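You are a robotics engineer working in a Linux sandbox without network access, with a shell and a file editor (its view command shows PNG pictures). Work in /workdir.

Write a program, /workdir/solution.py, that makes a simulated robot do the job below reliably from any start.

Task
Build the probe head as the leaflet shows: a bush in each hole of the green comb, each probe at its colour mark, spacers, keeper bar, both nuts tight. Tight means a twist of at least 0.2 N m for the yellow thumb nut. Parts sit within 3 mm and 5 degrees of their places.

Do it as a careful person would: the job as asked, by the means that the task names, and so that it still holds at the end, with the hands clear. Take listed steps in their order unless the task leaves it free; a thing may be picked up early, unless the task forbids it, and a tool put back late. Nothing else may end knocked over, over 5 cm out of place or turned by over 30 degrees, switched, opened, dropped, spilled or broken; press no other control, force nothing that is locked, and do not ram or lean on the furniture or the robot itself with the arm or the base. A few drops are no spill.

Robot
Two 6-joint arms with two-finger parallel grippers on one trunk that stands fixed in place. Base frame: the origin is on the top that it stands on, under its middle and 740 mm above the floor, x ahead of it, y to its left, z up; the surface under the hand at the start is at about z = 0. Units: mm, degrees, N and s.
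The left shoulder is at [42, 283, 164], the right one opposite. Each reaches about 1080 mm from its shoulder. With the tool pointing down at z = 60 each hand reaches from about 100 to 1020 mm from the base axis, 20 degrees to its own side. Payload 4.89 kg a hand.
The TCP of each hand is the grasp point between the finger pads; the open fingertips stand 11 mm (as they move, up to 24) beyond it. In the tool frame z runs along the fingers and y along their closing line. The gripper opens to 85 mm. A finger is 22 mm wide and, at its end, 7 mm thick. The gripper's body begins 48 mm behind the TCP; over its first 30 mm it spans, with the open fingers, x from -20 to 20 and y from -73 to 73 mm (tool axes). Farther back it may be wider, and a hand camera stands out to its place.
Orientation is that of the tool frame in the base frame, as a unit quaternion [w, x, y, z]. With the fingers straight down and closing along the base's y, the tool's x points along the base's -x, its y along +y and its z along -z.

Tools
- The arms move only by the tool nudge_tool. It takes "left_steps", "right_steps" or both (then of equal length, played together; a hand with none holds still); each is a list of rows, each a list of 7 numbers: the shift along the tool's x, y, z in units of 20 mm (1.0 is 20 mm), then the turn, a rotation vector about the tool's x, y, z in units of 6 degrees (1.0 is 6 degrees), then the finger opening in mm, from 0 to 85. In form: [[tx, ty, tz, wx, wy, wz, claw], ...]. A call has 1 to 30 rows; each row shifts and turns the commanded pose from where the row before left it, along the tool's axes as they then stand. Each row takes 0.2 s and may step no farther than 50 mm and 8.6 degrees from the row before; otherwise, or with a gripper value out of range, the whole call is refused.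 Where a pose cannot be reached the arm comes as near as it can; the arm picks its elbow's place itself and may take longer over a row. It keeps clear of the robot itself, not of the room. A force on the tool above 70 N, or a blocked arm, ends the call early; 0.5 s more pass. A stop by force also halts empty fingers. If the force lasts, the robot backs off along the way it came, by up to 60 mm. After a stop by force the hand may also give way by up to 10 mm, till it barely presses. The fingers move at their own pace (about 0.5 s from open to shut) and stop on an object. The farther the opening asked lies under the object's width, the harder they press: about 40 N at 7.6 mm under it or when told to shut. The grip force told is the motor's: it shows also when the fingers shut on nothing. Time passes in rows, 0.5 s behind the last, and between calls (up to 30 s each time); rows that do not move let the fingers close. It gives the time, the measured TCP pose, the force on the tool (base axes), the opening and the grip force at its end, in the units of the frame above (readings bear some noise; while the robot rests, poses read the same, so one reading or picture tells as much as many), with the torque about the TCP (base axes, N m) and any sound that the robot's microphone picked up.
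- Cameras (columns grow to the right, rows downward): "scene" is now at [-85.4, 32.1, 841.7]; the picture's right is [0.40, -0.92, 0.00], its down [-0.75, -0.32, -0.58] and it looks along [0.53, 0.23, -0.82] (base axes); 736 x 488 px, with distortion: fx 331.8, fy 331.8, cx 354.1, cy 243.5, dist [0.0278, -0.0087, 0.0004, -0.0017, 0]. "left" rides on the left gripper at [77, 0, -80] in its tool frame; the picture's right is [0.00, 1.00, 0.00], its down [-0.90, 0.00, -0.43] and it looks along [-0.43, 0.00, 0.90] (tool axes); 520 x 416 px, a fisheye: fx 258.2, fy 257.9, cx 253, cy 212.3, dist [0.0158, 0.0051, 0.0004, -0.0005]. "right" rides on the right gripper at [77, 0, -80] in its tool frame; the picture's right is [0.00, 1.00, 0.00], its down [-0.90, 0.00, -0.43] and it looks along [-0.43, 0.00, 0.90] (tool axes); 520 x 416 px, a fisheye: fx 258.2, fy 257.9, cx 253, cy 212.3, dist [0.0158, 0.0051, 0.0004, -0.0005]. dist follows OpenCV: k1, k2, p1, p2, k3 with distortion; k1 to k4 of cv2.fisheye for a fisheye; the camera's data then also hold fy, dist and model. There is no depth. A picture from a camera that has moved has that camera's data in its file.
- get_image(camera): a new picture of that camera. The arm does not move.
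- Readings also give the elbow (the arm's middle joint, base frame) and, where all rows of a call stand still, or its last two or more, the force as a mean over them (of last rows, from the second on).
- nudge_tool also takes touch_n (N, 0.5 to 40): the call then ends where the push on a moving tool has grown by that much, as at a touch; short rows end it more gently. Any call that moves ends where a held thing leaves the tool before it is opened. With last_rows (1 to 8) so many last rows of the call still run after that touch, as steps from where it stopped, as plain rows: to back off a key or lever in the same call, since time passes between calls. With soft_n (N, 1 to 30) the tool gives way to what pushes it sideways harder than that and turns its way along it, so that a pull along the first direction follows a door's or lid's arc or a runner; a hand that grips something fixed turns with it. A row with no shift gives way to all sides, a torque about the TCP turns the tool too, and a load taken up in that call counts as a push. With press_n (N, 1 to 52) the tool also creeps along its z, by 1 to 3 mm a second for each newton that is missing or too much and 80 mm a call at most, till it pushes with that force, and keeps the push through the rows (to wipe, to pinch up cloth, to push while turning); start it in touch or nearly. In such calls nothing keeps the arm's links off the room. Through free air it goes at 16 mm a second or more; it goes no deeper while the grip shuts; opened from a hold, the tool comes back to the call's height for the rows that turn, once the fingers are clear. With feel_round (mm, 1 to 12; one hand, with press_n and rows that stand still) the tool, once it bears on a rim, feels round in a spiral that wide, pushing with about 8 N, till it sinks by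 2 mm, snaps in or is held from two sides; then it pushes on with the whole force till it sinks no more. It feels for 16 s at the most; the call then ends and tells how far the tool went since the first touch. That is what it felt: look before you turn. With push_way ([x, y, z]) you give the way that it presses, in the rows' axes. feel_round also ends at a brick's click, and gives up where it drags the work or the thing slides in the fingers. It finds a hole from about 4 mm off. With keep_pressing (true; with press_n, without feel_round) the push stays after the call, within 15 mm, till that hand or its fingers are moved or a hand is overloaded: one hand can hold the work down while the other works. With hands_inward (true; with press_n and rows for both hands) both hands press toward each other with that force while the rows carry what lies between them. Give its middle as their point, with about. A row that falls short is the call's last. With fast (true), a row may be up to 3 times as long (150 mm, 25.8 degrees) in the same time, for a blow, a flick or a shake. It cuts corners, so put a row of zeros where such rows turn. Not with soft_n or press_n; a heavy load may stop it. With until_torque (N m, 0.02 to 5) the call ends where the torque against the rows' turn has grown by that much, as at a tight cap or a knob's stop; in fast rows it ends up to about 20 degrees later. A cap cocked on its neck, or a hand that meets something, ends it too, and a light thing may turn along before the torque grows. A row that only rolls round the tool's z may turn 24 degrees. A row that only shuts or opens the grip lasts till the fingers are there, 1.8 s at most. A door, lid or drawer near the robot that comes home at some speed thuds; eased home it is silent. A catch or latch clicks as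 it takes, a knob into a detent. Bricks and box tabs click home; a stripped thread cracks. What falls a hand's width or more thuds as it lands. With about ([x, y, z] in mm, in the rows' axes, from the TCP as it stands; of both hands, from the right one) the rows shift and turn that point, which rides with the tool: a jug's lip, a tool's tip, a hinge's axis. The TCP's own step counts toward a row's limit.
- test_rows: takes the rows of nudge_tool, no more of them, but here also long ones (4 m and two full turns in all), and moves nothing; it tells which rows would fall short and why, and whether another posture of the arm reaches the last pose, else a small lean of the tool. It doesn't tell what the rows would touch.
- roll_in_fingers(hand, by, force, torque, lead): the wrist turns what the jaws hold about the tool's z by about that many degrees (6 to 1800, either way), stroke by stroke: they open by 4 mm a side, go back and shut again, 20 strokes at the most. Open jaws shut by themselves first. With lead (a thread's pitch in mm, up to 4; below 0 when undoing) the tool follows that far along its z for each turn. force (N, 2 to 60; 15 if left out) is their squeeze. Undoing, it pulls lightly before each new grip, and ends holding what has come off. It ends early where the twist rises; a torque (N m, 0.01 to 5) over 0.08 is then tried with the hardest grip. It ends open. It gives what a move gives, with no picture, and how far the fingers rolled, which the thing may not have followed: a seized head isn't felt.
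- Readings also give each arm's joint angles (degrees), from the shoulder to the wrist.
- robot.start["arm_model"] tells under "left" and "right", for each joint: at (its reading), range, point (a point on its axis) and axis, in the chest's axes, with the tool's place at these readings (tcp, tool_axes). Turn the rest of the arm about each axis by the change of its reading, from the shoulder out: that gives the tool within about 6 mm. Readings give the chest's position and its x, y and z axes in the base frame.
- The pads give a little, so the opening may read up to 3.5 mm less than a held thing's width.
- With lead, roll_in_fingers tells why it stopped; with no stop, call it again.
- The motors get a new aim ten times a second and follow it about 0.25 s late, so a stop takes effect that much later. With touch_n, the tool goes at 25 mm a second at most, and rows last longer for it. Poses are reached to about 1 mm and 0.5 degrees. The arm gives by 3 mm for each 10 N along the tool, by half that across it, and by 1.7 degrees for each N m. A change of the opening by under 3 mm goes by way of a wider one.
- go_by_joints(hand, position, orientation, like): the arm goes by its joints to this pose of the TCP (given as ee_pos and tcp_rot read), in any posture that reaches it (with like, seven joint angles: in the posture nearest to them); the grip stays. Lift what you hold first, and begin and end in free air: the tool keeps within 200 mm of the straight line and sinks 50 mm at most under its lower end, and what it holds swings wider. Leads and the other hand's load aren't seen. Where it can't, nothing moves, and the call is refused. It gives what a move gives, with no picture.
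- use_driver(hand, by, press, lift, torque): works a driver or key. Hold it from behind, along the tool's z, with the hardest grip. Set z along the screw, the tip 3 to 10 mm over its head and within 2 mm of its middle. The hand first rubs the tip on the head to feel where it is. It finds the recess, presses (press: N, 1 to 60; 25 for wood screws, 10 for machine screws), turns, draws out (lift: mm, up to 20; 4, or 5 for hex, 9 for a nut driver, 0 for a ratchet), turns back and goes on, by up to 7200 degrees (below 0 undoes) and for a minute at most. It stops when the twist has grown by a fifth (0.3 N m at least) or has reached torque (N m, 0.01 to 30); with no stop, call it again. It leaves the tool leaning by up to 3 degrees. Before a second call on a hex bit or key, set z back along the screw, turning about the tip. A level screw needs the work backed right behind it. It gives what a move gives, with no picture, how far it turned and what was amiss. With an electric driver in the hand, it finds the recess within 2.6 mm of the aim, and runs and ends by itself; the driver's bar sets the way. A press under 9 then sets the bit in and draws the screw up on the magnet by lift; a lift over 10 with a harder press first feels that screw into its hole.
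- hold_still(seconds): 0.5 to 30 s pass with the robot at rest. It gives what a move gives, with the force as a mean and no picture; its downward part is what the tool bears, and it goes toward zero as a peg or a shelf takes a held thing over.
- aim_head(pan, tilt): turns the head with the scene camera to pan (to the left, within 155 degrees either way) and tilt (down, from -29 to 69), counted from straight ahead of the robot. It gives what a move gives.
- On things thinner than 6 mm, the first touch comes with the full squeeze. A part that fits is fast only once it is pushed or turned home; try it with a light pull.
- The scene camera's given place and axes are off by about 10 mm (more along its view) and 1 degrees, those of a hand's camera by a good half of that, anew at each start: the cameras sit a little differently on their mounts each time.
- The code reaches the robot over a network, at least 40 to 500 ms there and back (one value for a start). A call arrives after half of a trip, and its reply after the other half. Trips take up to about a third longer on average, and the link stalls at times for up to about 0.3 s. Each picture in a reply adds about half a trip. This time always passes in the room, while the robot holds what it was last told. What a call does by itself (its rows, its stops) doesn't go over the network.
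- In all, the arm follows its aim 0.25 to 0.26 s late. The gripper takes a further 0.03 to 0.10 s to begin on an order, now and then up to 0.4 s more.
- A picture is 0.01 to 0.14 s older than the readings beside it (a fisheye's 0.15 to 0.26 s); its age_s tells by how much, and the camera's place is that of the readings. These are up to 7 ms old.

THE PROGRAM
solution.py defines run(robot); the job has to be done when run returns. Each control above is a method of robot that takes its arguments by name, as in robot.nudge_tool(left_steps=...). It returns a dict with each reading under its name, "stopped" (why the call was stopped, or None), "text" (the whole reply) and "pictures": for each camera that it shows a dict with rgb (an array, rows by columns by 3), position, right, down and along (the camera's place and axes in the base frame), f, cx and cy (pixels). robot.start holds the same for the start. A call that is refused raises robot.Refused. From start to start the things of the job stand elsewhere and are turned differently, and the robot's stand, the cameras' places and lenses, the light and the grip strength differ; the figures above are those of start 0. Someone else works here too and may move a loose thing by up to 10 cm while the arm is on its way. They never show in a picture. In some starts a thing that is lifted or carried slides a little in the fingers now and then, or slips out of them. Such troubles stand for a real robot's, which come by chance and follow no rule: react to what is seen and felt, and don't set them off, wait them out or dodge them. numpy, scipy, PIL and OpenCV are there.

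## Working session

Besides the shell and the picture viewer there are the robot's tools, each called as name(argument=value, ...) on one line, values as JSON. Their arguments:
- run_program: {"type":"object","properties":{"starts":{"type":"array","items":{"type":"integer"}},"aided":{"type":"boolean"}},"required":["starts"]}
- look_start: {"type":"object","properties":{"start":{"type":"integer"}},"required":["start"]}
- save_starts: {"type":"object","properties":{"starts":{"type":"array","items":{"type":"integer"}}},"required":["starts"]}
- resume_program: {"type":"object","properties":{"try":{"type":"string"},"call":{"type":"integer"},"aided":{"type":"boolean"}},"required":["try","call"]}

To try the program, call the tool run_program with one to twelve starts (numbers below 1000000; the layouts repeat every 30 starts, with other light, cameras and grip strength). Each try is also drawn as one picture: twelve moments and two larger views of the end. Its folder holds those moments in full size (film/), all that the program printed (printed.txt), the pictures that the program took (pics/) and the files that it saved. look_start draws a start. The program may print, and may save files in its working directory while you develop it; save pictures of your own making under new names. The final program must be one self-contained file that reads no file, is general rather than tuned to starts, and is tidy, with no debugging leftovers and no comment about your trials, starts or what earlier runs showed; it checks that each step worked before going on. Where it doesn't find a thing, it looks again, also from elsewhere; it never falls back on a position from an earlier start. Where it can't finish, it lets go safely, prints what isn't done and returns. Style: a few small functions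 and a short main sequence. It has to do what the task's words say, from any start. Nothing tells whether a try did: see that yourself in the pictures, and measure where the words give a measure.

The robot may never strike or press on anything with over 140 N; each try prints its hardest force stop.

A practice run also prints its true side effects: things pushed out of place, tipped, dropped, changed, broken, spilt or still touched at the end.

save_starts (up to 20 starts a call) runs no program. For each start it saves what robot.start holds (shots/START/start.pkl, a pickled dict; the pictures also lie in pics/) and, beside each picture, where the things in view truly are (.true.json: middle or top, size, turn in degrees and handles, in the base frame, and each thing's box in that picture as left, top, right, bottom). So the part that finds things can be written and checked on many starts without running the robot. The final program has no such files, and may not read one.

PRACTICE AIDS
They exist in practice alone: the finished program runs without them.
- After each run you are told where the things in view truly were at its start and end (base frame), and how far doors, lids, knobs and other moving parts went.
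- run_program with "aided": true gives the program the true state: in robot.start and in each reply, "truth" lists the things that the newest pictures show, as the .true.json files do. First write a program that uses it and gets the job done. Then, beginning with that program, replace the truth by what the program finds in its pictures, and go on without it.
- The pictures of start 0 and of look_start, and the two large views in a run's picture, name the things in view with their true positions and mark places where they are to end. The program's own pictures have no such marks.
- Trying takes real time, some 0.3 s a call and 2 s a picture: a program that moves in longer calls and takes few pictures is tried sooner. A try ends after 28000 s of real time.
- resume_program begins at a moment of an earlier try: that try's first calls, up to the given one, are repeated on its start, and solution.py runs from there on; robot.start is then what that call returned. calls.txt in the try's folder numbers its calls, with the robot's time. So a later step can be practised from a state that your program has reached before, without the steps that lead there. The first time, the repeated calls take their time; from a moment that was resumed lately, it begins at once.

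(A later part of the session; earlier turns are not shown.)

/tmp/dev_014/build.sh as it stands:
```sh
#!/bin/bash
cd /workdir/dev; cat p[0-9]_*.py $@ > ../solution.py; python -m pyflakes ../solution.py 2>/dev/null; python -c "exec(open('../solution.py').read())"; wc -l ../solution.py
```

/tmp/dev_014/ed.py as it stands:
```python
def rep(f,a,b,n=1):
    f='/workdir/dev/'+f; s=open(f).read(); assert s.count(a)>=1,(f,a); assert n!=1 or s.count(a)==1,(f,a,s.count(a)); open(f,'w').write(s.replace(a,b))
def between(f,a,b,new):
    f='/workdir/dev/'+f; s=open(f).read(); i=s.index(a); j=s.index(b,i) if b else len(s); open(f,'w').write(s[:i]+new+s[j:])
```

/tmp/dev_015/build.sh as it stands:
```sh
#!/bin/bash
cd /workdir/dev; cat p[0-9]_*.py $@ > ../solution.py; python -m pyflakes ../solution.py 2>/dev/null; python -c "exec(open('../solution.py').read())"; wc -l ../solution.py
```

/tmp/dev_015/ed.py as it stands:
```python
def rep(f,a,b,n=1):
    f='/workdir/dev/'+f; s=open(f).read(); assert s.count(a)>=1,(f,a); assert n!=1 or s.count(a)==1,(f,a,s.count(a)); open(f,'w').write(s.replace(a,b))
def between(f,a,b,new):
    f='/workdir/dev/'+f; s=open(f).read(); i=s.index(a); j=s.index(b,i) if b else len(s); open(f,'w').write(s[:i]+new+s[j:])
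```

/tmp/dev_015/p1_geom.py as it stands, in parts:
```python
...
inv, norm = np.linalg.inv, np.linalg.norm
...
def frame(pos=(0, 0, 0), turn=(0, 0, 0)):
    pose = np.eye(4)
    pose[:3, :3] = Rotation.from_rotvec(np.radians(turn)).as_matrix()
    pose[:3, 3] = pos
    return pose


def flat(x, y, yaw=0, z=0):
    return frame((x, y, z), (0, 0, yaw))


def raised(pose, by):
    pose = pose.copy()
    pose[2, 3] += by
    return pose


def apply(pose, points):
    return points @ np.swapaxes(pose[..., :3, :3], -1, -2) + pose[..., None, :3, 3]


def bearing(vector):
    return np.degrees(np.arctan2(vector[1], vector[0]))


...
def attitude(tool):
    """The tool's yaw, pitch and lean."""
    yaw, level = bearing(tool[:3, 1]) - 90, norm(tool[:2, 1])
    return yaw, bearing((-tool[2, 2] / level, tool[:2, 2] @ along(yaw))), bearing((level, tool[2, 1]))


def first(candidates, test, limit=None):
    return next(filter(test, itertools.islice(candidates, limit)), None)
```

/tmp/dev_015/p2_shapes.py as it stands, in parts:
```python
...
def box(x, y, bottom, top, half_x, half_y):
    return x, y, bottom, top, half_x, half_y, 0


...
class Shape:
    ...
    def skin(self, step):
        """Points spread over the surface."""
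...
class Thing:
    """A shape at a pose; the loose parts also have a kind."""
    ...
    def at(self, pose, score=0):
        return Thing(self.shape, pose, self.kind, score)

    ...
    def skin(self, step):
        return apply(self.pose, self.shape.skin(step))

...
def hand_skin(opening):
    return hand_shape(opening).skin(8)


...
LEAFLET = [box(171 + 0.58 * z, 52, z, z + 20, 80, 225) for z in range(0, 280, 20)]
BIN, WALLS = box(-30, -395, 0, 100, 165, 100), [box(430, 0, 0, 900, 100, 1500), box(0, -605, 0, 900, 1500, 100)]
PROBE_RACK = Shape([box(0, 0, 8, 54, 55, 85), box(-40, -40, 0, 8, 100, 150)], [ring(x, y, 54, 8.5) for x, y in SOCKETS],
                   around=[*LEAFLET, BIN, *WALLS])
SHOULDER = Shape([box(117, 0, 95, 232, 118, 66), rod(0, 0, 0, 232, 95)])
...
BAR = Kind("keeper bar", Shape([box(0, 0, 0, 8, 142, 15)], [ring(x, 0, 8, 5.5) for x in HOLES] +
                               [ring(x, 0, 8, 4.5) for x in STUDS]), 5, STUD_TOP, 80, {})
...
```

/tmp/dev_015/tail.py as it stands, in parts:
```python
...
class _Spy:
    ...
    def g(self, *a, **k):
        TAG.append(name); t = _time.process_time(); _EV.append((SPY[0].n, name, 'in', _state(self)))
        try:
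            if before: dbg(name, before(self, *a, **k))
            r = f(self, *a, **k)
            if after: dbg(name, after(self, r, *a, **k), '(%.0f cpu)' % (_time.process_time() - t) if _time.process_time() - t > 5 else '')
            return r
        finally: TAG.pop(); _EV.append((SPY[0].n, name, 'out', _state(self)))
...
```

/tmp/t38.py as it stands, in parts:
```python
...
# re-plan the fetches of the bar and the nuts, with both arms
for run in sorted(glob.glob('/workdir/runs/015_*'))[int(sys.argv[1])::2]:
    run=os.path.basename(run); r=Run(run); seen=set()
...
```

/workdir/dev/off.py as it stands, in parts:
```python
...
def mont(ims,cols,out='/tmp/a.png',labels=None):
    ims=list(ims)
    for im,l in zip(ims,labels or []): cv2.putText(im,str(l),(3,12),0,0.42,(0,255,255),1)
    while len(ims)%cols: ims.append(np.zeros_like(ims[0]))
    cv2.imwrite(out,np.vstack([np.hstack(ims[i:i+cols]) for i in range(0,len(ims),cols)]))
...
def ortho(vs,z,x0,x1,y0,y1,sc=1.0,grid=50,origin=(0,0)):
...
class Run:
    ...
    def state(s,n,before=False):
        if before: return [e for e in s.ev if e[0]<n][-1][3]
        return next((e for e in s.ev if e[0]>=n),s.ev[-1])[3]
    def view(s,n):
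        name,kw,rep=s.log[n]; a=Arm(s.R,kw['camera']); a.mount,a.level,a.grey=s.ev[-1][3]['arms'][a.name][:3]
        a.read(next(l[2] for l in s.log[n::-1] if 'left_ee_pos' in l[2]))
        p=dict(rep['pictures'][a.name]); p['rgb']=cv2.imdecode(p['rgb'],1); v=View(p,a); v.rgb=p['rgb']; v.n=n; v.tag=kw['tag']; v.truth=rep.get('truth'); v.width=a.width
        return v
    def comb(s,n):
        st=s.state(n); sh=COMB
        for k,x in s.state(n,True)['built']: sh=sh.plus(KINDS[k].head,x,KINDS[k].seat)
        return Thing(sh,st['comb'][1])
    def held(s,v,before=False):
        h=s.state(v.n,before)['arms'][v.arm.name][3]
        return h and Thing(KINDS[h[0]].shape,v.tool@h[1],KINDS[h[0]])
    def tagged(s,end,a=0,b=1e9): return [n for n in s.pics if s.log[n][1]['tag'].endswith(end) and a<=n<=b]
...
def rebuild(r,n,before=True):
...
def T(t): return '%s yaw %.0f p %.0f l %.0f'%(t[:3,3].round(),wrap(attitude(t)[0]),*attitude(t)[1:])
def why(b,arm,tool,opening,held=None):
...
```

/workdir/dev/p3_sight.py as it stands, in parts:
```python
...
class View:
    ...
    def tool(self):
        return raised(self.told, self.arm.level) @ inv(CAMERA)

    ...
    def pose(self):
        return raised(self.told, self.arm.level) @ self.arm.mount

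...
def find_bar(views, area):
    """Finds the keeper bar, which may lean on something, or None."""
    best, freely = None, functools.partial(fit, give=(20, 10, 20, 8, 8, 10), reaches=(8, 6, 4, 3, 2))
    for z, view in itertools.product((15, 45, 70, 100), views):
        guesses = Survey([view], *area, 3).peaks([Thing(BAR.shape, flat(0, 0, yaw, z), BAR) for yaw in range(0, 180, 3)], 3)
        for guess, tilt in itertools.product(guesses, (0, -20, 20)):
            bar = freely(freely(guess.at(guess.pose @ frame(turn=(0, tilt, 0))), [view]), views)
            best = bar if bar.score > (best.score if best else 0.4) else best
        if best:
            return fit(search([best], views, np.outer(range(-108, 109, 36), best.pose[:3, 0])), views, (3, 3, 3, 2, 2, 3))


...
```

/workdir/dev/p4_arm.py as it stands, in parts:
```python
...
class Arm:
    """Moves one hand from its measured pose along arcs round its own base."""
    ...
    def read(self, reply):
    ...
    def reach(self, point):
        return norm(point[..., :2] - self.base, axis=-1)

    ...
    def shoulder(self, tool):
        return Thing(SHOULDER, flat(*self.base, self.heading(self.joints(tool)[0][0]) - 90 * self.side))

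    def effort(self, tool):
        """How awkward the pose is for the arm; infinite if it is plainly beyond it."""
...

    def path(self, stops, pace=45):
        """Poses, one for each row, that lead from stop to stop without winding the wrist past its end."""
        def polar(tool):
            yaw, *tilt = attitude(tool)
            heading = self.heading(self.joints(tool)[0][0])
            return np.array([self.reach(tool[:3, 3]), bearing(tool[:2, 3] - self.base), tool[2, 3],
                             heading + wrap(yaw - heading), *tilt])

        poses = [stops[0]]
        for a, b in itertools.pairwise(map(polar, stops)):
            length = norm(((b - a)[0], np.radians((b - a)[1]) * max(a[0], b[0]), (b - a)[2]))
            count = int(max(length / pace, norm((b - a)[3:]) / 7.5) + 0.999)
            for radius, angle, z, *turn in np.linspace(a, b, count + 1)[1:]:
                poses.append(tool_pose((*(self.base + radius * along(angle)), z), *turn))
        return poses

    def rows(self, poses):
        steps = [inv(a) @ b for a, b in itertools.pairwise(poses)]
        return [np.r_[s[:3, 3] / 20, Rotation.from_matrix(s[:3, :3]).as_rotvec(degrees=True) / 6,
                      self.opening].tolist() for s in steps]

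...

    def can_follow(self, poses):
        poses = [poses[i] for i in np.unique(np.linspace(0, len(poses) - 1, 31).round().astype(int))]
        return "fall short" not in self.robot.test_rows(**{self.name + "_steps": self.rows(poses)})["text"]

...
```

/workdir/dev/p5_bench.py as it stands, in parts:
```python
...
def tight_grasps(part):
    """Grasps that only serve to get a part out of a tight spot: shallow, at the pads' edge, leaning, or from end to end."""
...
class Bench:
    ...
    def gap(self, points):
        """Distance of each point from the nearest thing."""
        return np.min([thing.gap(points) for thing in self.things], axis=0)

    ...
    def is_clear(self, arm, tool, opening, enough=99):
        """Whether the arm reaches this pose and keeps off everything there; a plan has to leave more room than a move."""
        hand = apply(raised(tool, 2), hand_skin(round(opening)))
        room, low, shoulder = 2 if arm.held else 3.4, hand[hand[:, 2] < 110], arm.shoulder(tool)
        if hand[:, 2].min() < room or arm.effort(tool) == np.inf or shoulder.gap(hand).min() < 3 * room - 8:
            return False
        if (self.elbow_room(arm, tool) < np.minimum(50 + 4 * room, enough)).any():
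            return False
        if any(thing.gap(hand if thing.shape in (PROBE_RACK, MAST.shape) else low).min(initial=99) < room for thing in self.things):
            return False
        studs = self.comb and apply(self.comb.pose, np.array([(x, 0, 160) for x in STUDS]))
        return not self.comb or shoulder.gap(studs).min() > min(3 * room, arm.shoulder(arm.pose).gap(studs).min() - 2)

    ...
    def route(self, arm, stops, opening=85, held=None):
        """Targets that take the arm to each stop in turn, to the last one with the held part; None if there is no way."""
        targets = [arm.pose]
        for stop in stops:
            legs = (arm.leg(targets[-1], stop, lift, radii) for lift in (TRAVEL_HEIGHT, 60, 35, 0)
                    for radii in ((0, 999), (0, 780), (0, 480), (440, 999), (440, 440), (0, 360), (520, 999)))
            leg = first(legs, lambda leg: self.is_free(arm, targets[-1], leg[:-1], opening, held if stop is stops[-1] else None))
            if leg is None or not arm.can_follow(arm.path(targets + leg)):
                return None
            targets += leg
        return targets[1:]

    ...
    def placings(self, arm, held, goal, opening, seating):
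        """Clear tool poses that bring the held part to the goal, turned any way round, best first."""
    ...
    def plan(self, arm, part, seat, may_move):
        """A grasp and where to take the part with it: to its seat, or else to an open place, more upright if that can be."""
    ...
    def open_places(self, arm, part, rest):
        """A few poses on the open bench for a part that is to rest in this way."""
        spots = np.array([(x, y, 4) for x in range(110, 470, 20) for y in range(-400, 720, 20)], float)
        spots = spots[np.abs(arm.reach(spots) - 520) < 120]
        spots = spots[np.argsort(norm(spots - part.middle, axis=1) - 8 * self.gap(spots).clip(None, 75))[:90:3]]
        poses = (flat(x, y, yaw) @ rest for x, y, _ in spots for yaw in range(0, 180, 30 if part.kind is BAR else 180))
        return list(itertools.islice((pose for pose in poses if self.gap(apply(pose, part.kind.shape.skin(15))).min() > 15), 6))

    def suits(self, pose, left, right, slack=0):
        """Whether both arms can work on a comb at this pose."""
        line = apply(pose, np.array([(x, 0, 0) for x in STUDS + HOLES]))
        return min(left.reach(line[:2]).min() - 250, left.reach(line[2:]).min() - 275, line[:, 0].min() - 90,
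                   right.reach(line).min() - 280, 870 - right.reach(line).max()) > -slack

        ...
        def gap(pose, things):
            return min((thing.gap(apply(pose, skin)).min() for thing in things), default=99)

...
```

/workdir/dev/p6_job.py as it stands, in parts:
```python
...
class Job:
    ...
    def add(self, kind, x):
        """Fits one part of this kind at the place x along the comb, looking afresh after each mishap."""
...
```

```bash
cd /workdir; cat > /tmp/t39.py <<'E'
exec(open('/workdir/dev/off.py').read())
import re
for run,n in (('015_start31',1010),('015_start40',682),('015_start6',677),('015_start38',552)):
    r=Run(run); arms={k:Arm(r.R,k) for k in('left','right')}
    for i in range(n-6,n+2):
        name,kw,rep=r.log[i]; a=arms['left' if 'left_steps' in kw or kw.get('camera')=='left' else 'right']
        if name in('test_rows','nudge_tool'):
            prev=next(l[2] for l in r.log[i-1::-1] if 'left_ee_pos' in l[2]); a.read(prev); pose=a.pose; rows=kw[a.name+'_steps']
            for row in rows: pose=pose@frame(np.array(row[:3])*20,np.array(row[3:6])*6)
            print(run,i,name,kw['tag'],a.name,len(rows),rows[-1][6],round(a.width),'from',T(a.pose),'to',T(pose),'|',[l for l in rep['text'].split('\n') if 'row' in l][:1])
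    print(rep.get('right_ee_pos'),rep.get('right_joint angles'))
E
OMP_NUM_THREADS=1 python /tmp/t39.py | sed 's/  */ /g' | cut -c1-330
```

```text
015_start31 1004 test_rows add/fetch/examine left 30 85.0 40 from [-435. 684. 310.] yaw 166 p -0 l -0 to [ 224. -253. 78.] yaw -65 p 0 l -0 | ['left hand would fall short: row 29, 30 (row 29: the arm would meet the other arm; short by 31.0 mm and 0.0 degrees; no clear posture reaches the last pose from here; it does with the too
015_start31 1005 test_rows add/fetch/examine left 30 85.0 40 from [-435. 684. 310.] yaw 166 p -0 l -0 to [ 224. -253. 78.] yaw -35 p 0 l 0 | ['left hand would fall short: row 29, 30 (row 29: the arm would meet the other arm; short by 25.0 mm and 0.0 degrees; no clear posture reaches the last pose from here; it does with the tool
015_start31 1006 test_rows add/fetch/examine left 30 85.0 40 from [-435. 684. 310.] yaw 166 p -0 l -0 to [ 224. -253. 78.] yaw -95 p 0 l -0 | ['left hand would fall short: row 29, 30 (row 29: the arm would meet the other arm; short by 26.0 mm and 0.0 degrees; no clear posture reaches the last pose from here; it does with the too
015_start31 1007 test_rows add/fetch/examine left 30 85.0 40 from [-435. 684. 310.] yaw 166 p -0 l -0 to [ 224. -253. 78.] yaw -65 p -20 l -0 | ['left hand would fall short: row 29, 30 (row 29: the arm would meet the other arm; short by 31.0 mm and 0.0 degrees; no clear posture reaches the last pose from here; it does with the t
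015_start31 1008 test_rows add/fetch/examine left 30 85.0 40 from [-435. 684. 310.] yaw 166 p -0 l -0 to [ 224. -253. 78.] yaw -35 p -20 l 0 | ['every row is in reach']
015_start31 1009 nudge_tool add/fetch/examine left 30 85.0 40 from [-435. 684. 310.] yaw 166 p -0 l -0 to [539. 448. 310.] yaw 35 p -13 l -0 | []
015_start31 1010 nudge_tool add/fetch/examine left 28 85 85 from [538. 450. 310.] yaw 35 p -13 l 0 to [ 224. -248. 70.] yaw -35 p -20 l 1 | ['left hand out of reach, approached as far as the arm can: row 23 (row 23: the arm would meet the other arm; short by 36.0 mm and 0.0 degrees)']
015_start31 1011 nudge_tool add/inspect left 3 85 85 from [ 216. -215. 182.] yaw -35 p -20 l 0 to [ 216. -215. 185.] yaw -35 p -20 l 0 | []
[419.0, -402.2, 310.2] [-18.8, -21.8, 0.0, 112.7, 91.0, 90.3, 0.2]
015_start40 677 test_rows add/use/park right 4 85.0 86 from [ 427. -396. 194.] yaw -18 p -7 l -0 to [ 419. -401. 309.] yaw -19 p 0 l 0 | ['every row is in reach']
015_start40 678 nudge_tool add/use/park right 6 85 86 from [ 427. -396. 194.] yaw -18 p -7 l -0 to [ 419. -401. 309.] yaw -19 p 0 l 0 | []
015_start40 679 nudge_tool add/fetch/examine left 2 43.0 43 from [-434. 680. 307.] yaw 166 p -0 l -0 to [-434. 680. 307.] yaw 166 p -0 l -0 | []
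015_start40 680 test_rows add/fetch/examine left 30 85.0 43 from [-434. 680. 307.] yaw 166 p -0 l -0 to [ 277. -402. 69.] yaw -66 p 0 l 0 | ['every row is in reach']
015_start40 681 nudge_tool add/fetch/examine left 30 85.0 43 from [-434. 680. 307.] yaw 166 p -0 l -0 to [539. 454. 307.] yaw 15 p -0 l -0 | []
015_start40 682 nudge_tool add/fetch/examine left 30 85.0 85 from [538. 454. 304.] yaw 15 p -0 l 0 to [ 275. -401. 65.] yaw -66 p -0 l -0 | ['left hand out of reach, approached as far as the arm can: row 23 (row 23: the arm would meet the other arm; short by 34.0 mm and 0.0 degrees)']
015_start40 683 nudge_tool add/inspect left 2 85 85 from [ 226. -210. 187.] yaw -66 p -0 l 0 to [ 226. -210. 187.] yaw -66 p -0 l 0 | []
[421.9, -403.3, 312.7] [-19.3, -21.5, 0.0, 112.2, 90.6, 89.7, -0.5]
015_start6 671 nudge_tool add/fetch/examine left 2 42.7 43 from [-435. 683. 307.] yaw 166 p -0 l -0 to [-435. 683. 307.] yaw 166 p -0 l -0 | []
015_start6 672 test_rows add/fetch/examine left 30 85.0 43 from [-435. 683. 307.] yaw 166 p -0 l -0 to [ 239. -326. 77.] yaw -66 p 0 l 0 | ['left hand would fall short: row 28, 29, 30 (row 28: the arm would meet the other arm; short by 44.0 mm and 0.0 degrees; no clear posture reaches the last pose from here; it does with the to
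015_start6 673 test_rows add/fetch/examine left 30 85.0 43 from [-435. 683. 307.] yaw 166 p -0 l -0 to [ 239. -326. 77.] yaw -36 p 0 l 0 | ['left hand would fall short: row 30 (row 30: the arm would meet the other arm; short by 67.0 mm and 0.0 degrees; no clear posture reaches the last pose from here; it does with the tool turne
015_start6 674 test_rows add/fetch/examine left 30 85.0 43 from [-435. 683. 307.] yaw 166 p -0 l -0 to [ 239. -326. 77.] yaw -96 p 0 l -0 | ['left hand would fall short: row 30 (row 30: the arm would meet the other arm; short by 60.0 mm and 0.0 degrees; no clear posture reaches the last pose from here; it does with the tool turn
015_start6 675 test_rows add/fetch/examine left 30 85.0 43 from [-435. 683. 307.] yaw 166 p -0 l -0 to [ 239. -326. 77.] yaw -66 p -20 l -0 | ['every row is in reach']
015_start6 676 nudge_tool add/fetch/examine left 30 85.0 43 from [-435. 683. 307.] yaw 166 p -0 l -0 to [497. 373. 307.] yaw 5 p -14 l -0 | []
015_start6 677 nudge_tool add/fetch/examine left 28 85 85 from [500. 374. 309.] yaw 5 p -14 l -0 to [ 242. -325. 82.] yaw -66 p -20 l -0 | ['left hand out of reach, approached as far as the arm can: row 20 (row 20: the arm would meet the other arm; short by 41.0 mm and 0.0 degrees)']
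015_start6 678 nudge_tool add/inspect left 2 85 85 from [ 202. -168. 188.] yaw -66 p -20 l 0 to [ 202. -168. 188.] yaw -66 p -20 l 0 | []
[419.6, -401.3, 308.9] [-18.9, -21.7, 0.0, 112.9, 91.1, 90.0, 0.1]
015_start38 547 test_rows add/inspect left 20 85.0 85 from [368. 110. 191.] yaw 42 p -0 l 0 to [366. 108. 190.] yaw -98 p 0 l 0 | ['every row is in reach']
015_start38 548 nudge_tool add/inspect left 22 85 85 from [368. 110. 191.] yaw 42 p -0 l 0 to [366. 108. 190.] yaw -98 p 0 l 0 | []
015_start38 550 test_rows add/survey left 13 85.0 85 from [365. 106. 188.] yaw -98 p 0 l -0 to [ 399. -352. 197.] yaw -20 p -7 l -0 | ['left hand would fall short: row 12, 13 (row 12: the arm would meet the other arm; short by 29.0 mm and 5.0 degrees; no clear posture reaches the last pose from here; it does with the tool turned
015_start38 551 test_rows add/survey left 17 85.0 85 from [365. 106. 188.] yaw -98 p 0 l -0 to [ 399. -306. 197.] yaw 20 p -7 l -0 | ['every row is in reach']
015_start38 552 nudge_tool add/survey left 19 85 85 from [365. 106. 188.] yaw -98 p 0 l -0 to [ 399. -306. 197.] yaw 20 p -7 l -0 | ['left hand out of reach, approached as far as the arm can: row 17 (row 17: the arm would meet the other arm; short by 5.0 mm and 1.0 degrees)']
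015_start38 553 nudge_tool add/inspect left 2 85 85 from [ 398. -301. 200.] yaw 19 p -7 l -0 to [ 398. -301. 200.] yaw 19 p -7 l -0 | []
[419.5, -402.0, 310.5] [-18.9, -21.9, 0.0, 112.8, 91.0, 90.1, -0.1]
```

```bash
cd /workdir; cat > /tmp/e4.py <<'E'
exec(open('/workdir/dev/ed.py').read())
rep('p4_arm.py','def path(self, stops, pace=45):','def path(self, stops, pace=45, stride=1):')
rep('p4_arm.py','norm((b - a)[3:]) / 7.5) + 0.999)','norm((b - a)[3:]) / 7.5) / stride + 0.999)')
rep('p4_arm.py','''    def can_follow(self, poses):
        poses = [poses[i] for i in np.unique(np.linspace(0, len(poses) - 1, 31).round().astype(int))]
''','''    def can_follow(self, stops):
        poses = first((self.path(stops, stride=1.3 ** i) for i in itertools.count()), lambda poses: len(poses) <= 31)
''')
rep('p5_bench.py','arm.can_follow(arm.path(targets + leg))','arm.can_follow(targets + leg)')
rep('p5_bench.py','spots = spots[np.abs(arm.reach(spots) - 520) < 120]','spots = spots[(np.abs(arm.reach(spots) - 520) < 120) & (norm(spots, axis=1) > 160)]')
rep('p3_sight.py','''        for guess, tilt in itertools.product(guesses, (0, -20, 20)):
            bar = freely(freely(guess.at(guess.pose @ frame(turn=(0, tilt, 0))), [view]), views)''','''        for guess, tilt in itertools.product(guesses, ((0, 0), (0, -20), (0, 20), (-30, 0), (30, 0))):
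            bar = freely(freely(guess.at(guess.pose @ frame(turn=(*tilt, 0))), [view]), views)''')
E
python /tmp/e4.py; grep -n "can_follow" dev/p*.py
dev/pr.sh runs/015_start41 200 | grep -v "test \[" | sed -n '/= nut/,$p' | head -n 70
```

```text
dev/p4_arm.py:98:    def can_follow(self, stops):
dev/p5_bench.py:153:            if leg is None or not arm.can_follow(targets + leg):
#566 898s add =========== nut -128
#573 915s look_closely d [ 0. 0. -0.] s0.79 
#573 915s examine ('nut [ 275.4 -219.5 8.5] t0 s0.80', 'nut [ 275.6 -219.3 8.5] t0 s0.79') 
#575 915s pick ('right', 'nut [ 275.6 -219.3 8.5] t0 s0.79', '[ 275.6 -219.3 38.5] yaw 27 p 0.0 l 0.0')
#578 919s look_closely d [-0. -0. -0.1] s0.79 
#580 922s look_closely d [0. 0.1 0.1] s0.83 
#583 926s pick ('held [ 0.3 0. 29.9] r [ 0. -0.1 0. ] s0.00', 26.1) 
#586 933s look_at_held held [ 0.3 -0. 30.4] r [ 0. -0.1 0. ] s0.49 
#588 937s look_at_held held [ 0.3 -0. 30.5] r [ 0. -0.1 0. ] s0.54 
#590 938s look_at_held held [ 0.3 0. 30.6] r [ 0. -0.1 0. ] s0.52 
#591 940s aim ('[147.9 172.4 132.9] yaw -12 p 0.0 l -0.3', '[272.7 146.9 -0. ] t0 s0.44') 
 #592 942s ['insert'] nudge z 126.2 [ 0.2 -1.1 0.6] stopped in row 6 (right hand): TOUCH
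 #593 948s ['insert'] nudge z 125.9 [-0.6 -0.2 0.1] the right tool went since the first touch: [0.1, -0.3, -0.3] | stopped in row 5 (right hand): it sank and bears again, or is held from two sides; th
 #594 1008s ['screw_down'] roll_ z 123.2 [-0.1 0. 0.2] fingers rolled: 970.0 | strokes: 6
 #595 1078s ['screw_down'] roll_ z 122.1 [ 1.1 -0.7 0. ] fingers rolled: 1080.0 | strokes: 7
 #596 1101s ['screw_down'] roll_ z 121.5 [0. 0.4 0.2] fingers rolled: 124.0 | strokes: 3 | stopped: the twist at the wrist rose to the torque asked for
#596 1101s screw_down ('[147.5 171.4 121.1] yaw 8 p -0.4 l 0.7', [-128]) 
#599 1104s inspect nut [147.1 172.6 87.7] t0 s0.64 
#599 1104s add =========== nut 128
#603 1112s look_closely d [-0. -0. -0.] s0.65 
#603 1112s examine ('nut [ 268.4 -266. 0.6] t0 s0.70', 'nut [ 268.7 -265.2 0.6] t0 s0.65') 
#605 1112s pick ('right', 'nut [ 268.7 -265.2 0.6] t0 s0.65', '[ 268.7 -265.2 30.6] yaw -111 p 0.0 l 0.0')
#608 1119s look_closely d [-0.5 -0.7 -0.1] s0.72 
#611 1122s look_closely d [ 0. -0.2 0. ] s0.71 
#613 1125s pick ('held [ 0.1 0. 30.2] r [0. 0.3 0. ] s0.00', 26.5) 
#616 1131s look_at_held held [ 0.6 0.2 31.3] r [0. 9.3 0. ] s0.68 
#619 1134s look_at_held held [ 0.6 0.2 31.3] r [0. 9.3 0. ] s0.68 
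#621 1137s look_at_held held [ 0.6 0.1 31.4] r [0. 9.3 0. ] s0.58 
#623 1139s look_at_held held [ 0.7 0.1 31.5] r [0. 9.3 0. ] s0.56 
#624 1140s aim ('[393.1 122. 135.1] yaw -12 p 9.3 l 0.1', '[271.8 146.5 -0. ] t0 s0.48') 
Trying again: the nut has turned in the fingers.
#627 1142s look_at_held held [ 0.6 0.2 31.4] r [0. 9.3 0. ] s0.68 
#629 1146s look_at_held held [ 0.7 0.1 31.5] r [0. 9.3 0. ] s0.56 
#630 1148s aim ('[393.6 120.3 133.9] yaw -12 p 9.3 l 0.2', '[272.3 146.7 -0. ] t0 s0.43') 
Trying again: the nut has turned in the fingers.
#630 1148s put_down (19, array([170., 40., 0.]), (1.0))
#633 1152s look_at_held held [ 0.6 0.2 31.2] r [0. 9.3 0. ] s0.61 
 #635 1161s ['put_down'] nudge z 29.2 [ 0.7 -0.2 -0.3] stopped in row 8 (right hand): TOUCH
#645 1177s inspect None 
#657 1189s survey nu79(169,36) (8 cpu)
#660 1201s look_closely d [ 0.1 0.1 -0.2] s0.74 
#660 1201s examine ('nut [170. 36.2 -0. ] t0 s0.79', 'nut [170.6 36.8 -0.5] t0 s0.74') 
#662 1201s pick ('right', 'nut [170.6 36.8 -0.5] t0 s0.74', '[170.6 36.8 29.5] yaw 58 p 0.0 l 0.0')
#665 1204s look_closely d [ 0. 0.4 -0.2] s0.73 
#668 1208s look_closely d [ 0.2 0.1 -0.1] s0.79 
#671 1212s pick ('held [ 0.2 0. 30.3] r [ 0. -0.3 0. ] s0.00', 26.7) 
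#674 1217s look_at_held held [-0.8 0. 31.2] r [ 0. -0.3 0. ] s0.66 
#676 1221s look_at_held held [-0.8 -0. 31.2] r [ 0. -0.3 0. ] s0.62 
#678 1222s look_at_held held [-0.8 -0. 31.2] r [ 0. -0.3 0. ] s0.63 
#679 1224s aim ('[397.5 120.6 134.9] yaw -12 p -0.2 l -0.1', '[272.2 146.6 -0. ] t0 s0.43') 
 #680 1226s ['insert'] nudge z 127.7 [ 0. -0.5 0.9] stopped in row 8 (right hand): TOUCH
 #681 1232s ['insert'] nudge z 124.9 [ 0.5 -1.7 1.2] the right tool went since the first touch: [1.7, -0.5, -2.5] | stopped in row 5 (right hand): it sank and bears again, or is held from two sides; t
 #682 1292s ['screw_down'] roll_ z 122.2 [-0.9 0. 0.3] fingers rolled: 990.0 | strokes: 7
 #683 1361s ['screw_down'] roll_ z 119.2 [ 0. -0.2 0.9] fingers rolled: 1080.0 | strokes: 7
 #684 1384s ['screw_down'] roll_ z 119.0 [-0.3 -0.1 -0.3] fingers rolled: 100.0 | strokes: 3 | stopped: the twist at the wrist rose to the torque asked for
#684 1384s screw_down ('[398.3 118.6 118.6] yaw 14 p -0.6 l 0.4', [-128, 128]) 
#687 1387s inspect nut [397.6 119.3 87.5] t0 s0.68 
The probe head is built.
#689 1393s cpu 144
```

```bash
cd /workdir; cat > /tmp/t40.py <<'E'
exec(open('/workdir/dev/off.py').read())
r=Run('015_start36'); job=rebuild(r,544); b=job.bench; part=Thing(BAR.shape,r.state(541,False)['parts'][-1][1],BAR) if False else None
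st=r.state(541,False); part=[Thing(BAR.shape,p[1],BAR) for p in st['parts'] if p[0]=='keeper bar'][0]
b.parts=[p for p in b.parts if p.kind is not BAR]; seat=b.comb.pose@flat(0,0,0,BAR.seat); arm=job.left
for k in range(4):
    t=time.time(); n0=job.robot.tests; pl=b.plan(arm,part,seat,True); g=pl[0]
    print(T(g.tool),pl[1][:3,3],job.robot.tests-n0,'shoulder gap %.1f'%arm.shoulder(g.tool).gap(apply(g.tool,hand_skin(38))).min(),'%.1f'%(time.time()-t)); b.tried_tools.append(g.tool)
E
OMP_NUM_THREADS=1 python /tmp/t40.py; dev/build.sh tail.py; rm -rf /tmp/dev_016; cp -r dev /tmp/dev_016
```

```text
[198. 567.  46.] yaw 90 p -15 l 0 [210.  20.   0.] 2 shoulder gap 4.2 0.6
[198. 567.  46.] yaw 90 p -15 l 0 [210.  20.   0.] 4 shoulder gap 4.2 1.2
[199. 337.  43.] yaw -90 p -45 l 0 [ 110. -120.    0.] 5 shoulder gap 25.4 1.5
[199. 373.  44.] yaw -90 p -45 l 0 [ 110. -120.    0.] 7 shoulder gap 3.6 2.1
1558 ../solution.py
```

```bash
cd /workdir; python - <<'E'
exec(open('/workdir/dev/ed.py').read())
rep('p5_bench.py','shoulder.gap(hand).min() < 3 * room - 8','shoulder.gap(hand).min() < 5 * room - 10')
E
OMP_NUM_THREADS=1 python /tmp/t40.py; sed -e "s#'/workdir/runs/015_\*'))\[int(sys.argv\[1\])::2\]#'/workdir/runs/015_start31')+glob.glob('/workdir/runs/015_start40')+glob.glob('/workdir/runs/015_start6'))#" /tmp/t38.py > /tmp/t38b.py; OMP_NUM_THREADS=1 python /tmp/t38b.py | sed 's/  */ /g' | cut -c1-170
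```

```text
[199. 337.  43.] yaw -90 p -45 l 0 [ 110. -120.    0.] 9 shoulder gap 25.4 4.5
[199. 337.  43.] yaw -90 p -45 l 0 [ 110. -120.    0.] 18 shoulder gap 25.4 9.0
[199. 337.  43.] yaw -90 p -45 l 0 [ 110. -120.    0.] 25 shoulder gap 25.4 9.4
[199. 342.  48.] yaw -90 p -30 l 0 [ 110. -120.    0.] 25 shoulder gap 16.3 9.1
start31 ke0(248,454,22 t1) left ('[248. 493. 47.] yaw -90 p 20 l 0', 'seat', '[206. 71. 108.] yaw -9 p 20 l 0') 0.5s
start31 ke0(248,454,22 t1) right ('[248. 452. 46.] yaw 90 p 10 l 0', 'seat', '[241. 66. 107.] yaw -9 p 10 l 0') 0.1s
start31 ke0(247,456,24 t7) left ('[248. 494. 48.] yaw -91 p 20 l 0', 'seat', '[204. 70. 108.] yaw -8 p 20 l 0') 0.5s
start31 ke0(247,456,24 t7) right ('[247. 453. 47.] yaw 89 p 10 l 0', 'seat', '[239. 65. 107.] yaw -8 p 10 l 0') 0.1s
start31 nu0(212,-342,18 t0) left ('[ 213. -343. 38.] yaw -73 p 0 l 0', 'seat', '[117. 84. 118.] yaw -9 p -0 l 0') 0.1s
start31 nu0(212,-342,18 t0) right ('[ 217. -340. 41.] yaw 32 p -20 l 0', 'rest 1', '[213. 204. 32.] yaw 60 p -20 l 0') 0.4s
start31 nu0(224,-252,18 t0) left ('[ 225. -253. 38.] yaw -69 p 0 l 0', 'seat', '[117. 86. 118.] yaw -9 p -0 l 0') 0.1s
start31 nu0(224,-252,18 t0) right ('[ 228. -251. 40.] yaw 21 p -10 l 0', 'rest 1', '[212. 203. 32.] yaw 60 p -10 l 0') 0.6s
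start31 nu0(110,-19,9 t0) left ('[113. -19. 32.] yaw -162 p 10 l 0', 'rest 1', '[129. -97. 32.] yaw -75 p 10 l 0') 0.7s
start31 nu0(110,-19,9 t0) right ('[112. -23. 32.] yaw 123 p 10 l 0', 'rest 1', '[208. 198. 32.] yaw 45 p 10 l 0') 0.7s
start31 nu0(109,-17,9 t0) left ('[112. -16. 31.] yaw -158 p 10 l 0', 'rest 1', '[129. -97. 32.] yaw -75 p 10 l 0') 0.8s
start31 nu0(109,-17,9 t0) right ('[111. -20. 31.] yaw 127 p 10 l 0', 'rest 1', '[188. 198. 32.] yaw 45 p 10 l 0') 0.7s
start31 nu0(110,-18,10 t0) left ('[114. -17. 32.] yaw -161 p 10 l 0', 'rest 1', '[129. -97. 32.] yaw -75 p 10 l 0') 0.8s
start31 nu0(110,-18,10 t0) right ('[112. -21. 32.] yaw 124 p 10 l 0', 'rest 1', '[188. 198. 32.] yaw 45 p 10 l 0') 0.7s
start31 nu0(110,-59,10 t0) left ('[110. -60. 30.] yaw -156 p 0 l 0', 'seat', '[117. 84. 118.] yaw -9 p -0 l 0') 0.2s
start31 nu0(110,-59,10 t0) right ('[110. -60. 30.] yaw 24 p 0 l 0', 'seat', '[117. 84. 118.] yaw -9 p -0 l 0') 0.1s
start40 ke0(297,455,23 t1) left ('[298. 458. 46.] yaw 90 p -10 l 0', 'seat', '[248. 154. 107.] yaw 31 p -10 l 0') 0.3s
start40 ke0(297,455,23 t1) right ('[298. 453. 46.] yaw 90 p 10 l 0', 'seat', '[244. 151. 107.] yaw 31 p 10 l -0') 0.1s
start40 nu0(247,-242,11 t0) left ('[ 245. -241. 33.] yaw -31 p 10 l 0', 'rest 1', '[ 169. -197. 32.] yaw -75 p 10 l 0') 0.8s
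start40 nu0(247,-242,11 t0) right ('[ 254. -243. 33.] yaw -1 p -30 l 0', 'rest 1', '[194. -36. 32.] yaw 45 p -30 l 0') 0.8s
start40 nu0(190,-40,10 t0) left ('[190. -40. 30.] yaw -55 p 0 l 0', 'seat', '[356. 220. 118.] yaw 31 p 0 l 0') 0.1s
start40 nu0(190,-40,10 t0) right ('[190. -40. 30.] yaw 50 p 0 l 0', 'seat', '[356. 220. 118.] yaw 31 p 0 l 0') 0.1s
start40 nu0(276,-402,9 t0) left ('[ 277. -402. 30.] yaw -68 p 0 l 0', 'seat', '[137. 86. 118.] yaw 31 p 0 l 0') 0.2s
start40 nu0(276,-402,9 t0) right ('[ 281. -399. 32.] yaw 37 p -20 l 0', 'rest 1', '[194. -36. 32.] yaw 45 p -20 l 0') 0.5s
start40 nu0(277,-401,10 t0) left ('[ 277. -402. 30.] yaw -69 p 0 l 0', 'seat', '[137. 85. 118.] yaw 32 p 0 l 0') 0.2s
start40 nu0(277,-401,10 t0) right ('[ 281. -399. 32.] yaw 36 p -20 l 0', 'rest 1', '[194. -36. 32.] yaw 45 p -20 l 0') 0.5s
start6 ke0(197,454,22 t1) left ('[198. 337. 44.] yaw -90 p -45 l 0', 'rest 1', '[ 110. -237. 25.] yaw -90 p -45 l 0') 7.0s
start6 ke0(197,454,22 t1) right ('[198. 454. 44.] yaw 90 p 0 l 0', 'seat', '[222. 130. 106.] yaw -9 p -0 l -0') 0.5s
start6 ke0(130,-20,4 t0) left ('[130. -20. 26.] yaw -150 p 0 l 0', 'seat', '[222. 133. 106.] yaw -9 p -0 l 0') 0.2s
start6 ke0(130,-20,4 t0) right ('[132. -19. 28.] yaw 30 p -20 l 0', 'seat', '[224. 133. 108.] yaw -9 p -20 l -0') 1.6s
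start6 nu0(239,-325,17 t0) left ('[ 239. -326. 38.] yaw -68 p 0 l 0', 'seat', '[ 97. 150. 118.] yaw -9 p -0 l 0') 0.1s
start6 nu0(239,-325,17 t0) right ('[ 244. -327. 40.] yaw -8 p -20 l 0', 'rest 1', '[173. 24. 32.] yaw 60 p -20 l 0') 0.5s
start6 nu0(167,-250,18 t0) left ('[ 168. -250. 38.] yaw -74 p 0 l 0', 'seat', '[ 96. 153. 118.] yaw -9 p -0 l 0') 0.1s
start6 nu0(167,-250,18 t0) right ('[ 172. -247. 40.] yaw 31 p -20 l 0', 'rest 1', '[173. 24. 32.] yaw 60 p -20 l 0') 0.5s
start6 nu0(130,19,10 t0) left ('[130. 20. 30.] yaw -43 p 0 l 0', 'seat', '[ 96. 150. 118.] yaw -9 p -0 l 0') 0.1s
start6 nu0(130,19,10 t0) right ('[130. 20. 30.] yaw 62 p 0 l 0', 'rest 1', '[170. 20. 30.] yaw 60 p 0 l 0') 0.8s
start6 nu0(130,19,10 t0) left ('[131. 19. 31.] yaw -47 p 0 l 0', 'seat', '[ 96. 151. 118.] yaw -9 p -0 l 0') 0.1s
start6 nu0(130,19,10 t0) right ('[131. 19. 31.] yaw 58 p 0 l 0', 'rest 1', '[170. 20. 30.] yaw 60 p -0 l 0') 0.9s
start6 nu0(210,20,10 t0) left ('[210. 20. 30.] yaw -50 p 0 l 0', 'seat', '[ 96. 150. 118.] yaw -9 p -0 l 0') 0.1s
start6 nu0(210,20,10 t0) right ('[210. 20. 30.] yaw 55 p 0 l 0', 'rest 1', '[210. 20. 30.] yaw 60 p 0 l 0') 1.3s
```

```bash
cd /workdir; cat > /tmp/t41.py <<'E'
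exec(open('/workdir/dev/off.py').read())
r=Run('015_start36'); job=rebuild(r,544); b=job.bench
st=r.state(541,False); part=[Thing(BAR.shape,p[1],BAR) for p in st['parts'] if p[0]=='keeper bar'][0]
b.parts=[p for p in b.parts if p.kind is not BAR]; seat=b.comb.pose@flat(0,0,0,BAR.seat); arm=job.left
goals=b.open_places(arm,part,np.eye(4)); print([(g[:2,3].tolist(),round(bearing(g[:,0]))) for g in goals])
seen=set()
for g in tight_grasps(part):
    key=(round(g.tool[1,3]/30),round(attitude(g.tool)[0]),round(attitude(g.tool)[1]))
    if key in seen or arm.effort(g.tool)==np.inf: continue
    seen.add(key); held=g.held(g.tool); w=why(b,arm,g.tool,38)
    gap=arm.shoulder(g.tool).gap(apply(raised(g.tool,2),hand_skin(38))).min()
    pl=[next(b.placings(arm,held,goal,38,False),None) for goal in goals]
    print(T(g.tool),'%.0f'%(arm.effort(g.tool)+g.cost),'gap %.0f'%gap,w,bool(b.route(arm,[g.tool],38)),[None if p is None else bool(b.route(arm,[g.tool,p],38,held)) for p in pl] if gap>5 else '')
    if gap>7 and attitude(g.tool)[0]>0 and pl[0] is not None:
        leg=arm.leg(g.tool,pl[0],185,(0,999))
        print('      ',[(i,why(b,arm,t,38,held)) for i,t in enumerate(arm.path(leg[:-1])) if why(b,arm,t,38,held)][:6])
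E
OMP_NUM_THREADS=1 python /tmp/t41.py | sed 's/  */ /g' | cut -c1-330
```

```text
[([210.0, 20.0], 0), ([210.0, -20.0], 0), ([230.0, -20.0], 0), ([110.0, -120.0], 90)]
[199. 341. 45.] yaw 90 p 30 l 0 10 gap 18 [] True [None, None, None, None]
[199. 337. 43.] yaw -90 p -45 l 0 -11 gap 25 [] True [None, None, None, True]
[199. 341. 45.] yaw -90 p -30 l 0 5 gap 18 [] True [None, None, None, True]
[199. 373. 44.] yaw -90 p -45 l 0 0 gap 4 [] False 
[199. 375. 44.] yaw -90 p -45 l 0 30 gap 2 [] False 
[198. 427. 44.] yaw 90 p -45 l 0 -25 gap -64 ['shoulder-hand'] False 
[198. 463. 44.] yaw 90 p -45 l 0 -46 gap -44 ['shoulder-hand'] False 
[198. 499. 44.] yaw 90 p -45 l 0 -43 gap -9 ['shoulder-hand'] False 
[198. 496. 45.] yaw 90 p -30 l 0 -45 gap -41 ['shoulder-hand'] False 
[198. 492. 45.] yaw 90 p -30 l 0 -19 gap -45 ['shoulder-hand'] False 
[198. 535. 44.] yaw 90 p -45 l 0 -32 gap 27 [] True [None, None, None, False]
[198. 532. 46.] yaw 90 p -30 l 0 -44 gap -6 ['shoulder-hand'] True 
[198. 531. 45.] yaw 90 p -15 l 0 -42 gap -31 ['shoulder-hand'] True 
[198. 523. 45.] yaw 90 p -15 l 0 -10 gap -40 ['shoulder-hand'] True 
[198. 571. 44.] yaw 90 p -45 l 0 -22 gap 63 [] True [None, None, None, None]
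[198. 568. 46.] yaw 90 p -30 l 0 -37 gap 30 [] True [None, None, None, False]
[198. 567. 46.] yaw 90 p -15 l 0 -42 gap 4 [] True 
```

```bash
cd /workdir; python - <<'E'
exec(open('/workdir/dev/ed.py').read())
between('p5_bench.py','        spots = spots[(np.abs(arm.reach(spots) - 520)','    def suits(','''        spots = spots[(np.abs(arm.reach(spots) - 460) < 180) & (norm(spots, axis=1) > 160)]
        cost = norm(spots - part.middle, axis=1) - 8 * self.gap(spots).clip(None, 75) + 4 * (400 - arm.reach(spots)).clip(0)
        yaws = range(0, 180, 15 if part.kind is BAR else 180)
        poses = (first((flat(x, y, yaw) @ rest for yaw in yaws), is_open) for x, y, _ in spots[np.argsort(cost)[:180:3]])
        return list(itertools.islice((pose for pose in poses if pose is not None), 12))

''')
rep('p5_bench.py','''        spots = np.array([(x, y, 4)''','''        def is_open(pose):
            return self.gap(apply(pose, part.kind.shape.skin(15))).min() > 15

        spots = np.array([(x, y, 4)''')
E
OMP_NUM_THREADS=1 python /tmp/t41.py | sed 's/  */ /g' | cut -c1-330; OMP_NUM_THREADS=1 python /tmp/t40.py
```

```text
[([250.0, 700.0], 30), ([230.0, 20.0], 0), ([230.0, 680.0], 0), ([190.0, 700.0], 0), ([190.0, 40.0], 165), ([190.0, 680.0], 0), ([150.0, 700.0], 0), ([110.0, 700.0], 0), ([210.0, -20.0], 0), ([230.0, -20.0], 0), ([210.0, 660.0], 0), ([110.0, -160.0], 90)]
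[199. 341. 45.] yaw 90 p 30 l 0 10 gap 18 [] True [True, None, True, True, None, True, True, True, None, None, True, None]
[199. 337. 43.] yaw -90 p -45 l 0 -11 gap 25 [] True [True, None, False, False, None, False, False, False, None, None, True, False]
[199. 341. 45.] yaw -90 p -30 l 0 5 gap 18 [] True [True, None, True, False, True, False, False, False, None, None, True, True]
[199. 373. 44.] yaw -90 p -45 l 0 0 gap 4 [] False 
[199. 375. 44.] yaw -90 p -45 l 0 30 gap 2 [] False 
[198. 427. 44.] yaw 90 p -45 l 0 -25 gap -64 ['shoulder-hand'] False 
[198. 463. 44.] yaw 90 p -45 l 0 -46 gap -44 ['shoulder-hand'] False 
[198. 499. 44.] yaw 90 p -45 l 0 -43 gap -9 ['shoulder-hand'] False 
[198. 496. 45.] yaw 90 p -30 l 0 -45 gap -41 ['shoulder-hand'] False 
[198. 492. 45.] yaw 90 p -30 l 0 -19 gap -45 ['shoulder-hand'] False 
[198. 535. 44.] yaw 90 p -45 l 0 -32 gap 27 [] True [True, None, True, True, None, True, True, True, None, None, True, None]
[198. 532. 46.] yaw 90 p -30 l 0 -44 gap -6 ['shoulder-hand'] True 
[198. 531. 45.] yaw 90 p -15 l 0 -42 gap -31 ['shoulder-hand'] True 
[198. 523. 45.] yaw 90 p -15 l 0 -10 gap -40 ['shoulder-hand'] True 
[198. 571. 44.] yaw 90 p -45 l 0 -22 gap 63 [] True [True, None, True, True, None, True, True, True, None, None, True, False]
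[198. 568. 46.] yaw 90 p -30 l 0 -37 gap 30 [] True [True, None, True, True, None, True, True, True, None, None, True, False]
[198. 567. 46.] yaw 90 p -15 l 0 -42 gap 4 [] True 
[198. 568.  46.] yaw 90 p -30 l 0 [250. 700.   0.] 2 shoulder gap 30.1 1.2
[198. 535.  44.] yaw 90 p -45 l 0 [250. 700.   0.] 2 shoulder gap 27.1 1.1
[198. 568.  46.] yaw 90 p -30 l 0 [250. 700.   0.] 2 shoulder gap 30.1 1.0
[199. 337.  43.] yaw -90 p -45 l 0 [250. 700.   0.] 2 shoulder gap 25.4 1.2
```

```bash
cd /workdir; python - <<'E'
exec(open('/workdir/dev/ed.py').read())
rep('p2_shapes.py','''BIN, WALLS = box(-30, -395, 0, 100, 165, 100), [box(430, 0, 0, 900, 100, 1500), box(0, -605, 0, 900, 1500, 100)]
''','''BIN, NEXT_BENCH = box(-30, -395, 0, 100, 165, 100), box(0, 1400, 0, 60, 1500, 500)
WALLS = [box(430, 0, 0, 900, 100, 1500), box(0, -605, 0, 900, 1500, 100)]
''')
rep('p2_shapes.py','around=[*LEAFLET, BIN, *WALLS]','around=[*LEAFLET, BIN, NEXT_BENCH, *WALLS]')
E
OMP_NUM_THREADS=1 python /tmp/t40.py; cat > /tmp/t42.py <<'E'
exec(open('/workdir/dev/off.py').read())
ims=[]
for run in ('015_start36','015_start69'):
    r=Run(run); ns=[n for n in r.tagged('survey') if r.log[n][1]['camera']=='left' and r.log[n][2]['pictures']['left']['position'][1]>350][-30:]
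    rack=r.state(400)['racks']['probe'][1][:2,3]
    ims.append(ortho([r.view(n) for n in ns],0,-480,200,500,1150,1.0,100,rack))
mont(ims,2)
E
rm -f /tmp/a.png; OMP_NUM_THREADS=1 python /tmp/t42.py
```

```text
[199. 337.  43.] yaw -90 p -45 l 0 [ 110. -120.    0.] 25 shoulder gap 25.4 7.7Traceback (most recent call last):
  File "/tmp/t40.py", line 6, in <module>
    t=time.time(); n0=job.robot.tests; pl=b.plan(arm,part,seat,True); g=pl[0]
                                                                        ~~^^^
TypeError: 'NoneType' object is not subscriptable
```

View /tmp/a.png

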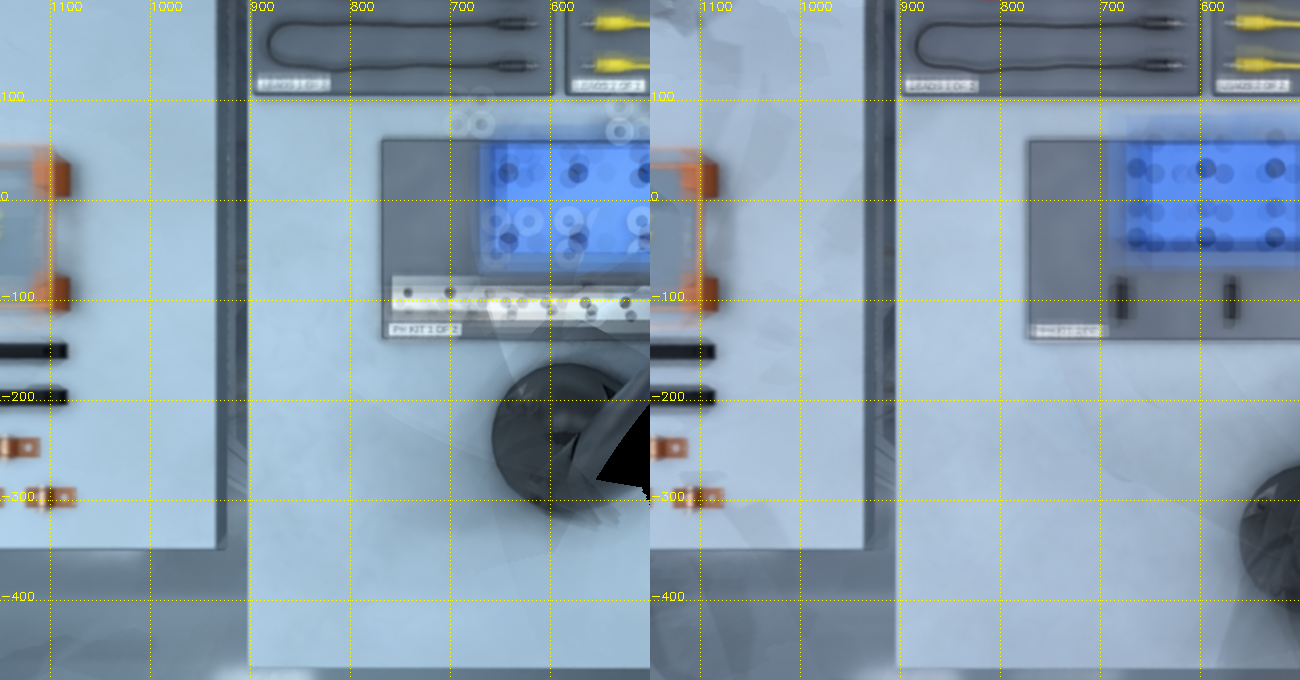

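```bash
cd /workdir; python - <<'E'
exec(open('/workdir/dev/ed.py').read())
rep('p2_shapes.py','box(0, 1400, 0, 60, 1500, 500)','box(0, 1400, 0, 1, 1500, 500)')
E
OMP_NUM_THREADS=1 python /tmp/t41.py | sed 's/  */ /g' | cut -c1-330;OMP_NUM_THREADS=1 python /tmp/t40.py
```

```text
[([210.0, 0.0], 0), ([230.0, 680.0], 0), ([210.0, 680.0], 0), ([110.0, -120.0], 75), ([190.0, 680.0], 0), ([230.0, 700.0], 0), ([110.0, -180.0], 90), ([110.0, -200.0], 90)]
[199. 341. 45.] yaw 90 p 30 l 0 10 gap 18 [] True [None, True, True, True, True, True, None, None]
[199. 337. 43.] yaw -90 p -45 l 0 -11 gap 25 [] True [None, False, False, True, False, False, None, None]
[199. 341. 45.] yaw -90 p -30 l 0 5 gap 18 [] True [None, True, True, True, False, False, True, True]
[199. 373. 44.] yaw -90 p -45 l 0 0 gap 4 [] False 
[199. 375. 44.] yaw -90 p -45 l 0 30 gap 2 [] False 
[198. 427. 44.] yaw 90 p -45 l 0 -25 gap -64 ['shoulder-hand'] False 
[198. 463. 44.] yaw 90 p -45 l 0 -46 gap -44 ['shoulder-hand'] False 
[198. 499. 44.] yaw 90 p -45 l 0 -43 gap -9 ['shoulder-hand'] False 
[198. 496. 45.] yaw 90 p -30 l 0 -45 gap -41 ['shoulder-hand'] False 
[198. 492. 45.] yaw 90 p -30 l 0 -19 gap -45 ['shoulder-hand'] False 
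[198. 535. 44.] yaw 90 p -45 l 0 -32 gap 27 [] True [None, True, True, False, True, True, False, False]
[198. 532. 46.] yaw 90 p -30 l 0 -44 gap -6 ['shoulder-hand'] True 
[198. 531. 45.] yaw 90 p -15 l 0 -42 gap -31 ['shoulder-hand'] True 
[198. 523. 45.] yaw 90 p -15 l 0 -10 gap -40 ['shoulder-hand'] True 
[198. 571. 44.] yaw 90 p -45 l 0 -22 gap 63 [] True [None, True, True, False, True, True, None, None]
[198. 568. 46.] yaw 90 p -30 l 0 -37 gap 30 [] True [None, True, True, False, True, True, False, False]
[198. 567. 46.] yaw 90 p -15 l 0 -42 gap 4 [] True 
[198. 568.  46.] yaw 90 p -30 l 0 [230. 680.   0.] 2 shoulder gap 30.1 0.9
[198. 535.  44.] yaw 90 p -45 l 0 [230. 680.   0.] 2 shoulder gap 27.1 0.9
[198. 568.  46.] yaw 90 p -30 l 0 [230. 680.   0.] 2 shoulder gap 30.1 1.0
[199. 337.  43.] yaw -90 p -45 l 0 [230. 680.   0.] 3 shoulder gap 25.4 2.2
```

```bash
cd /workdir; dev/build.sh tail.py; rm -rf /tmp/dev_016; cp -r dev /tmp/dev_016
```

```text
1563 ../solution.py
```

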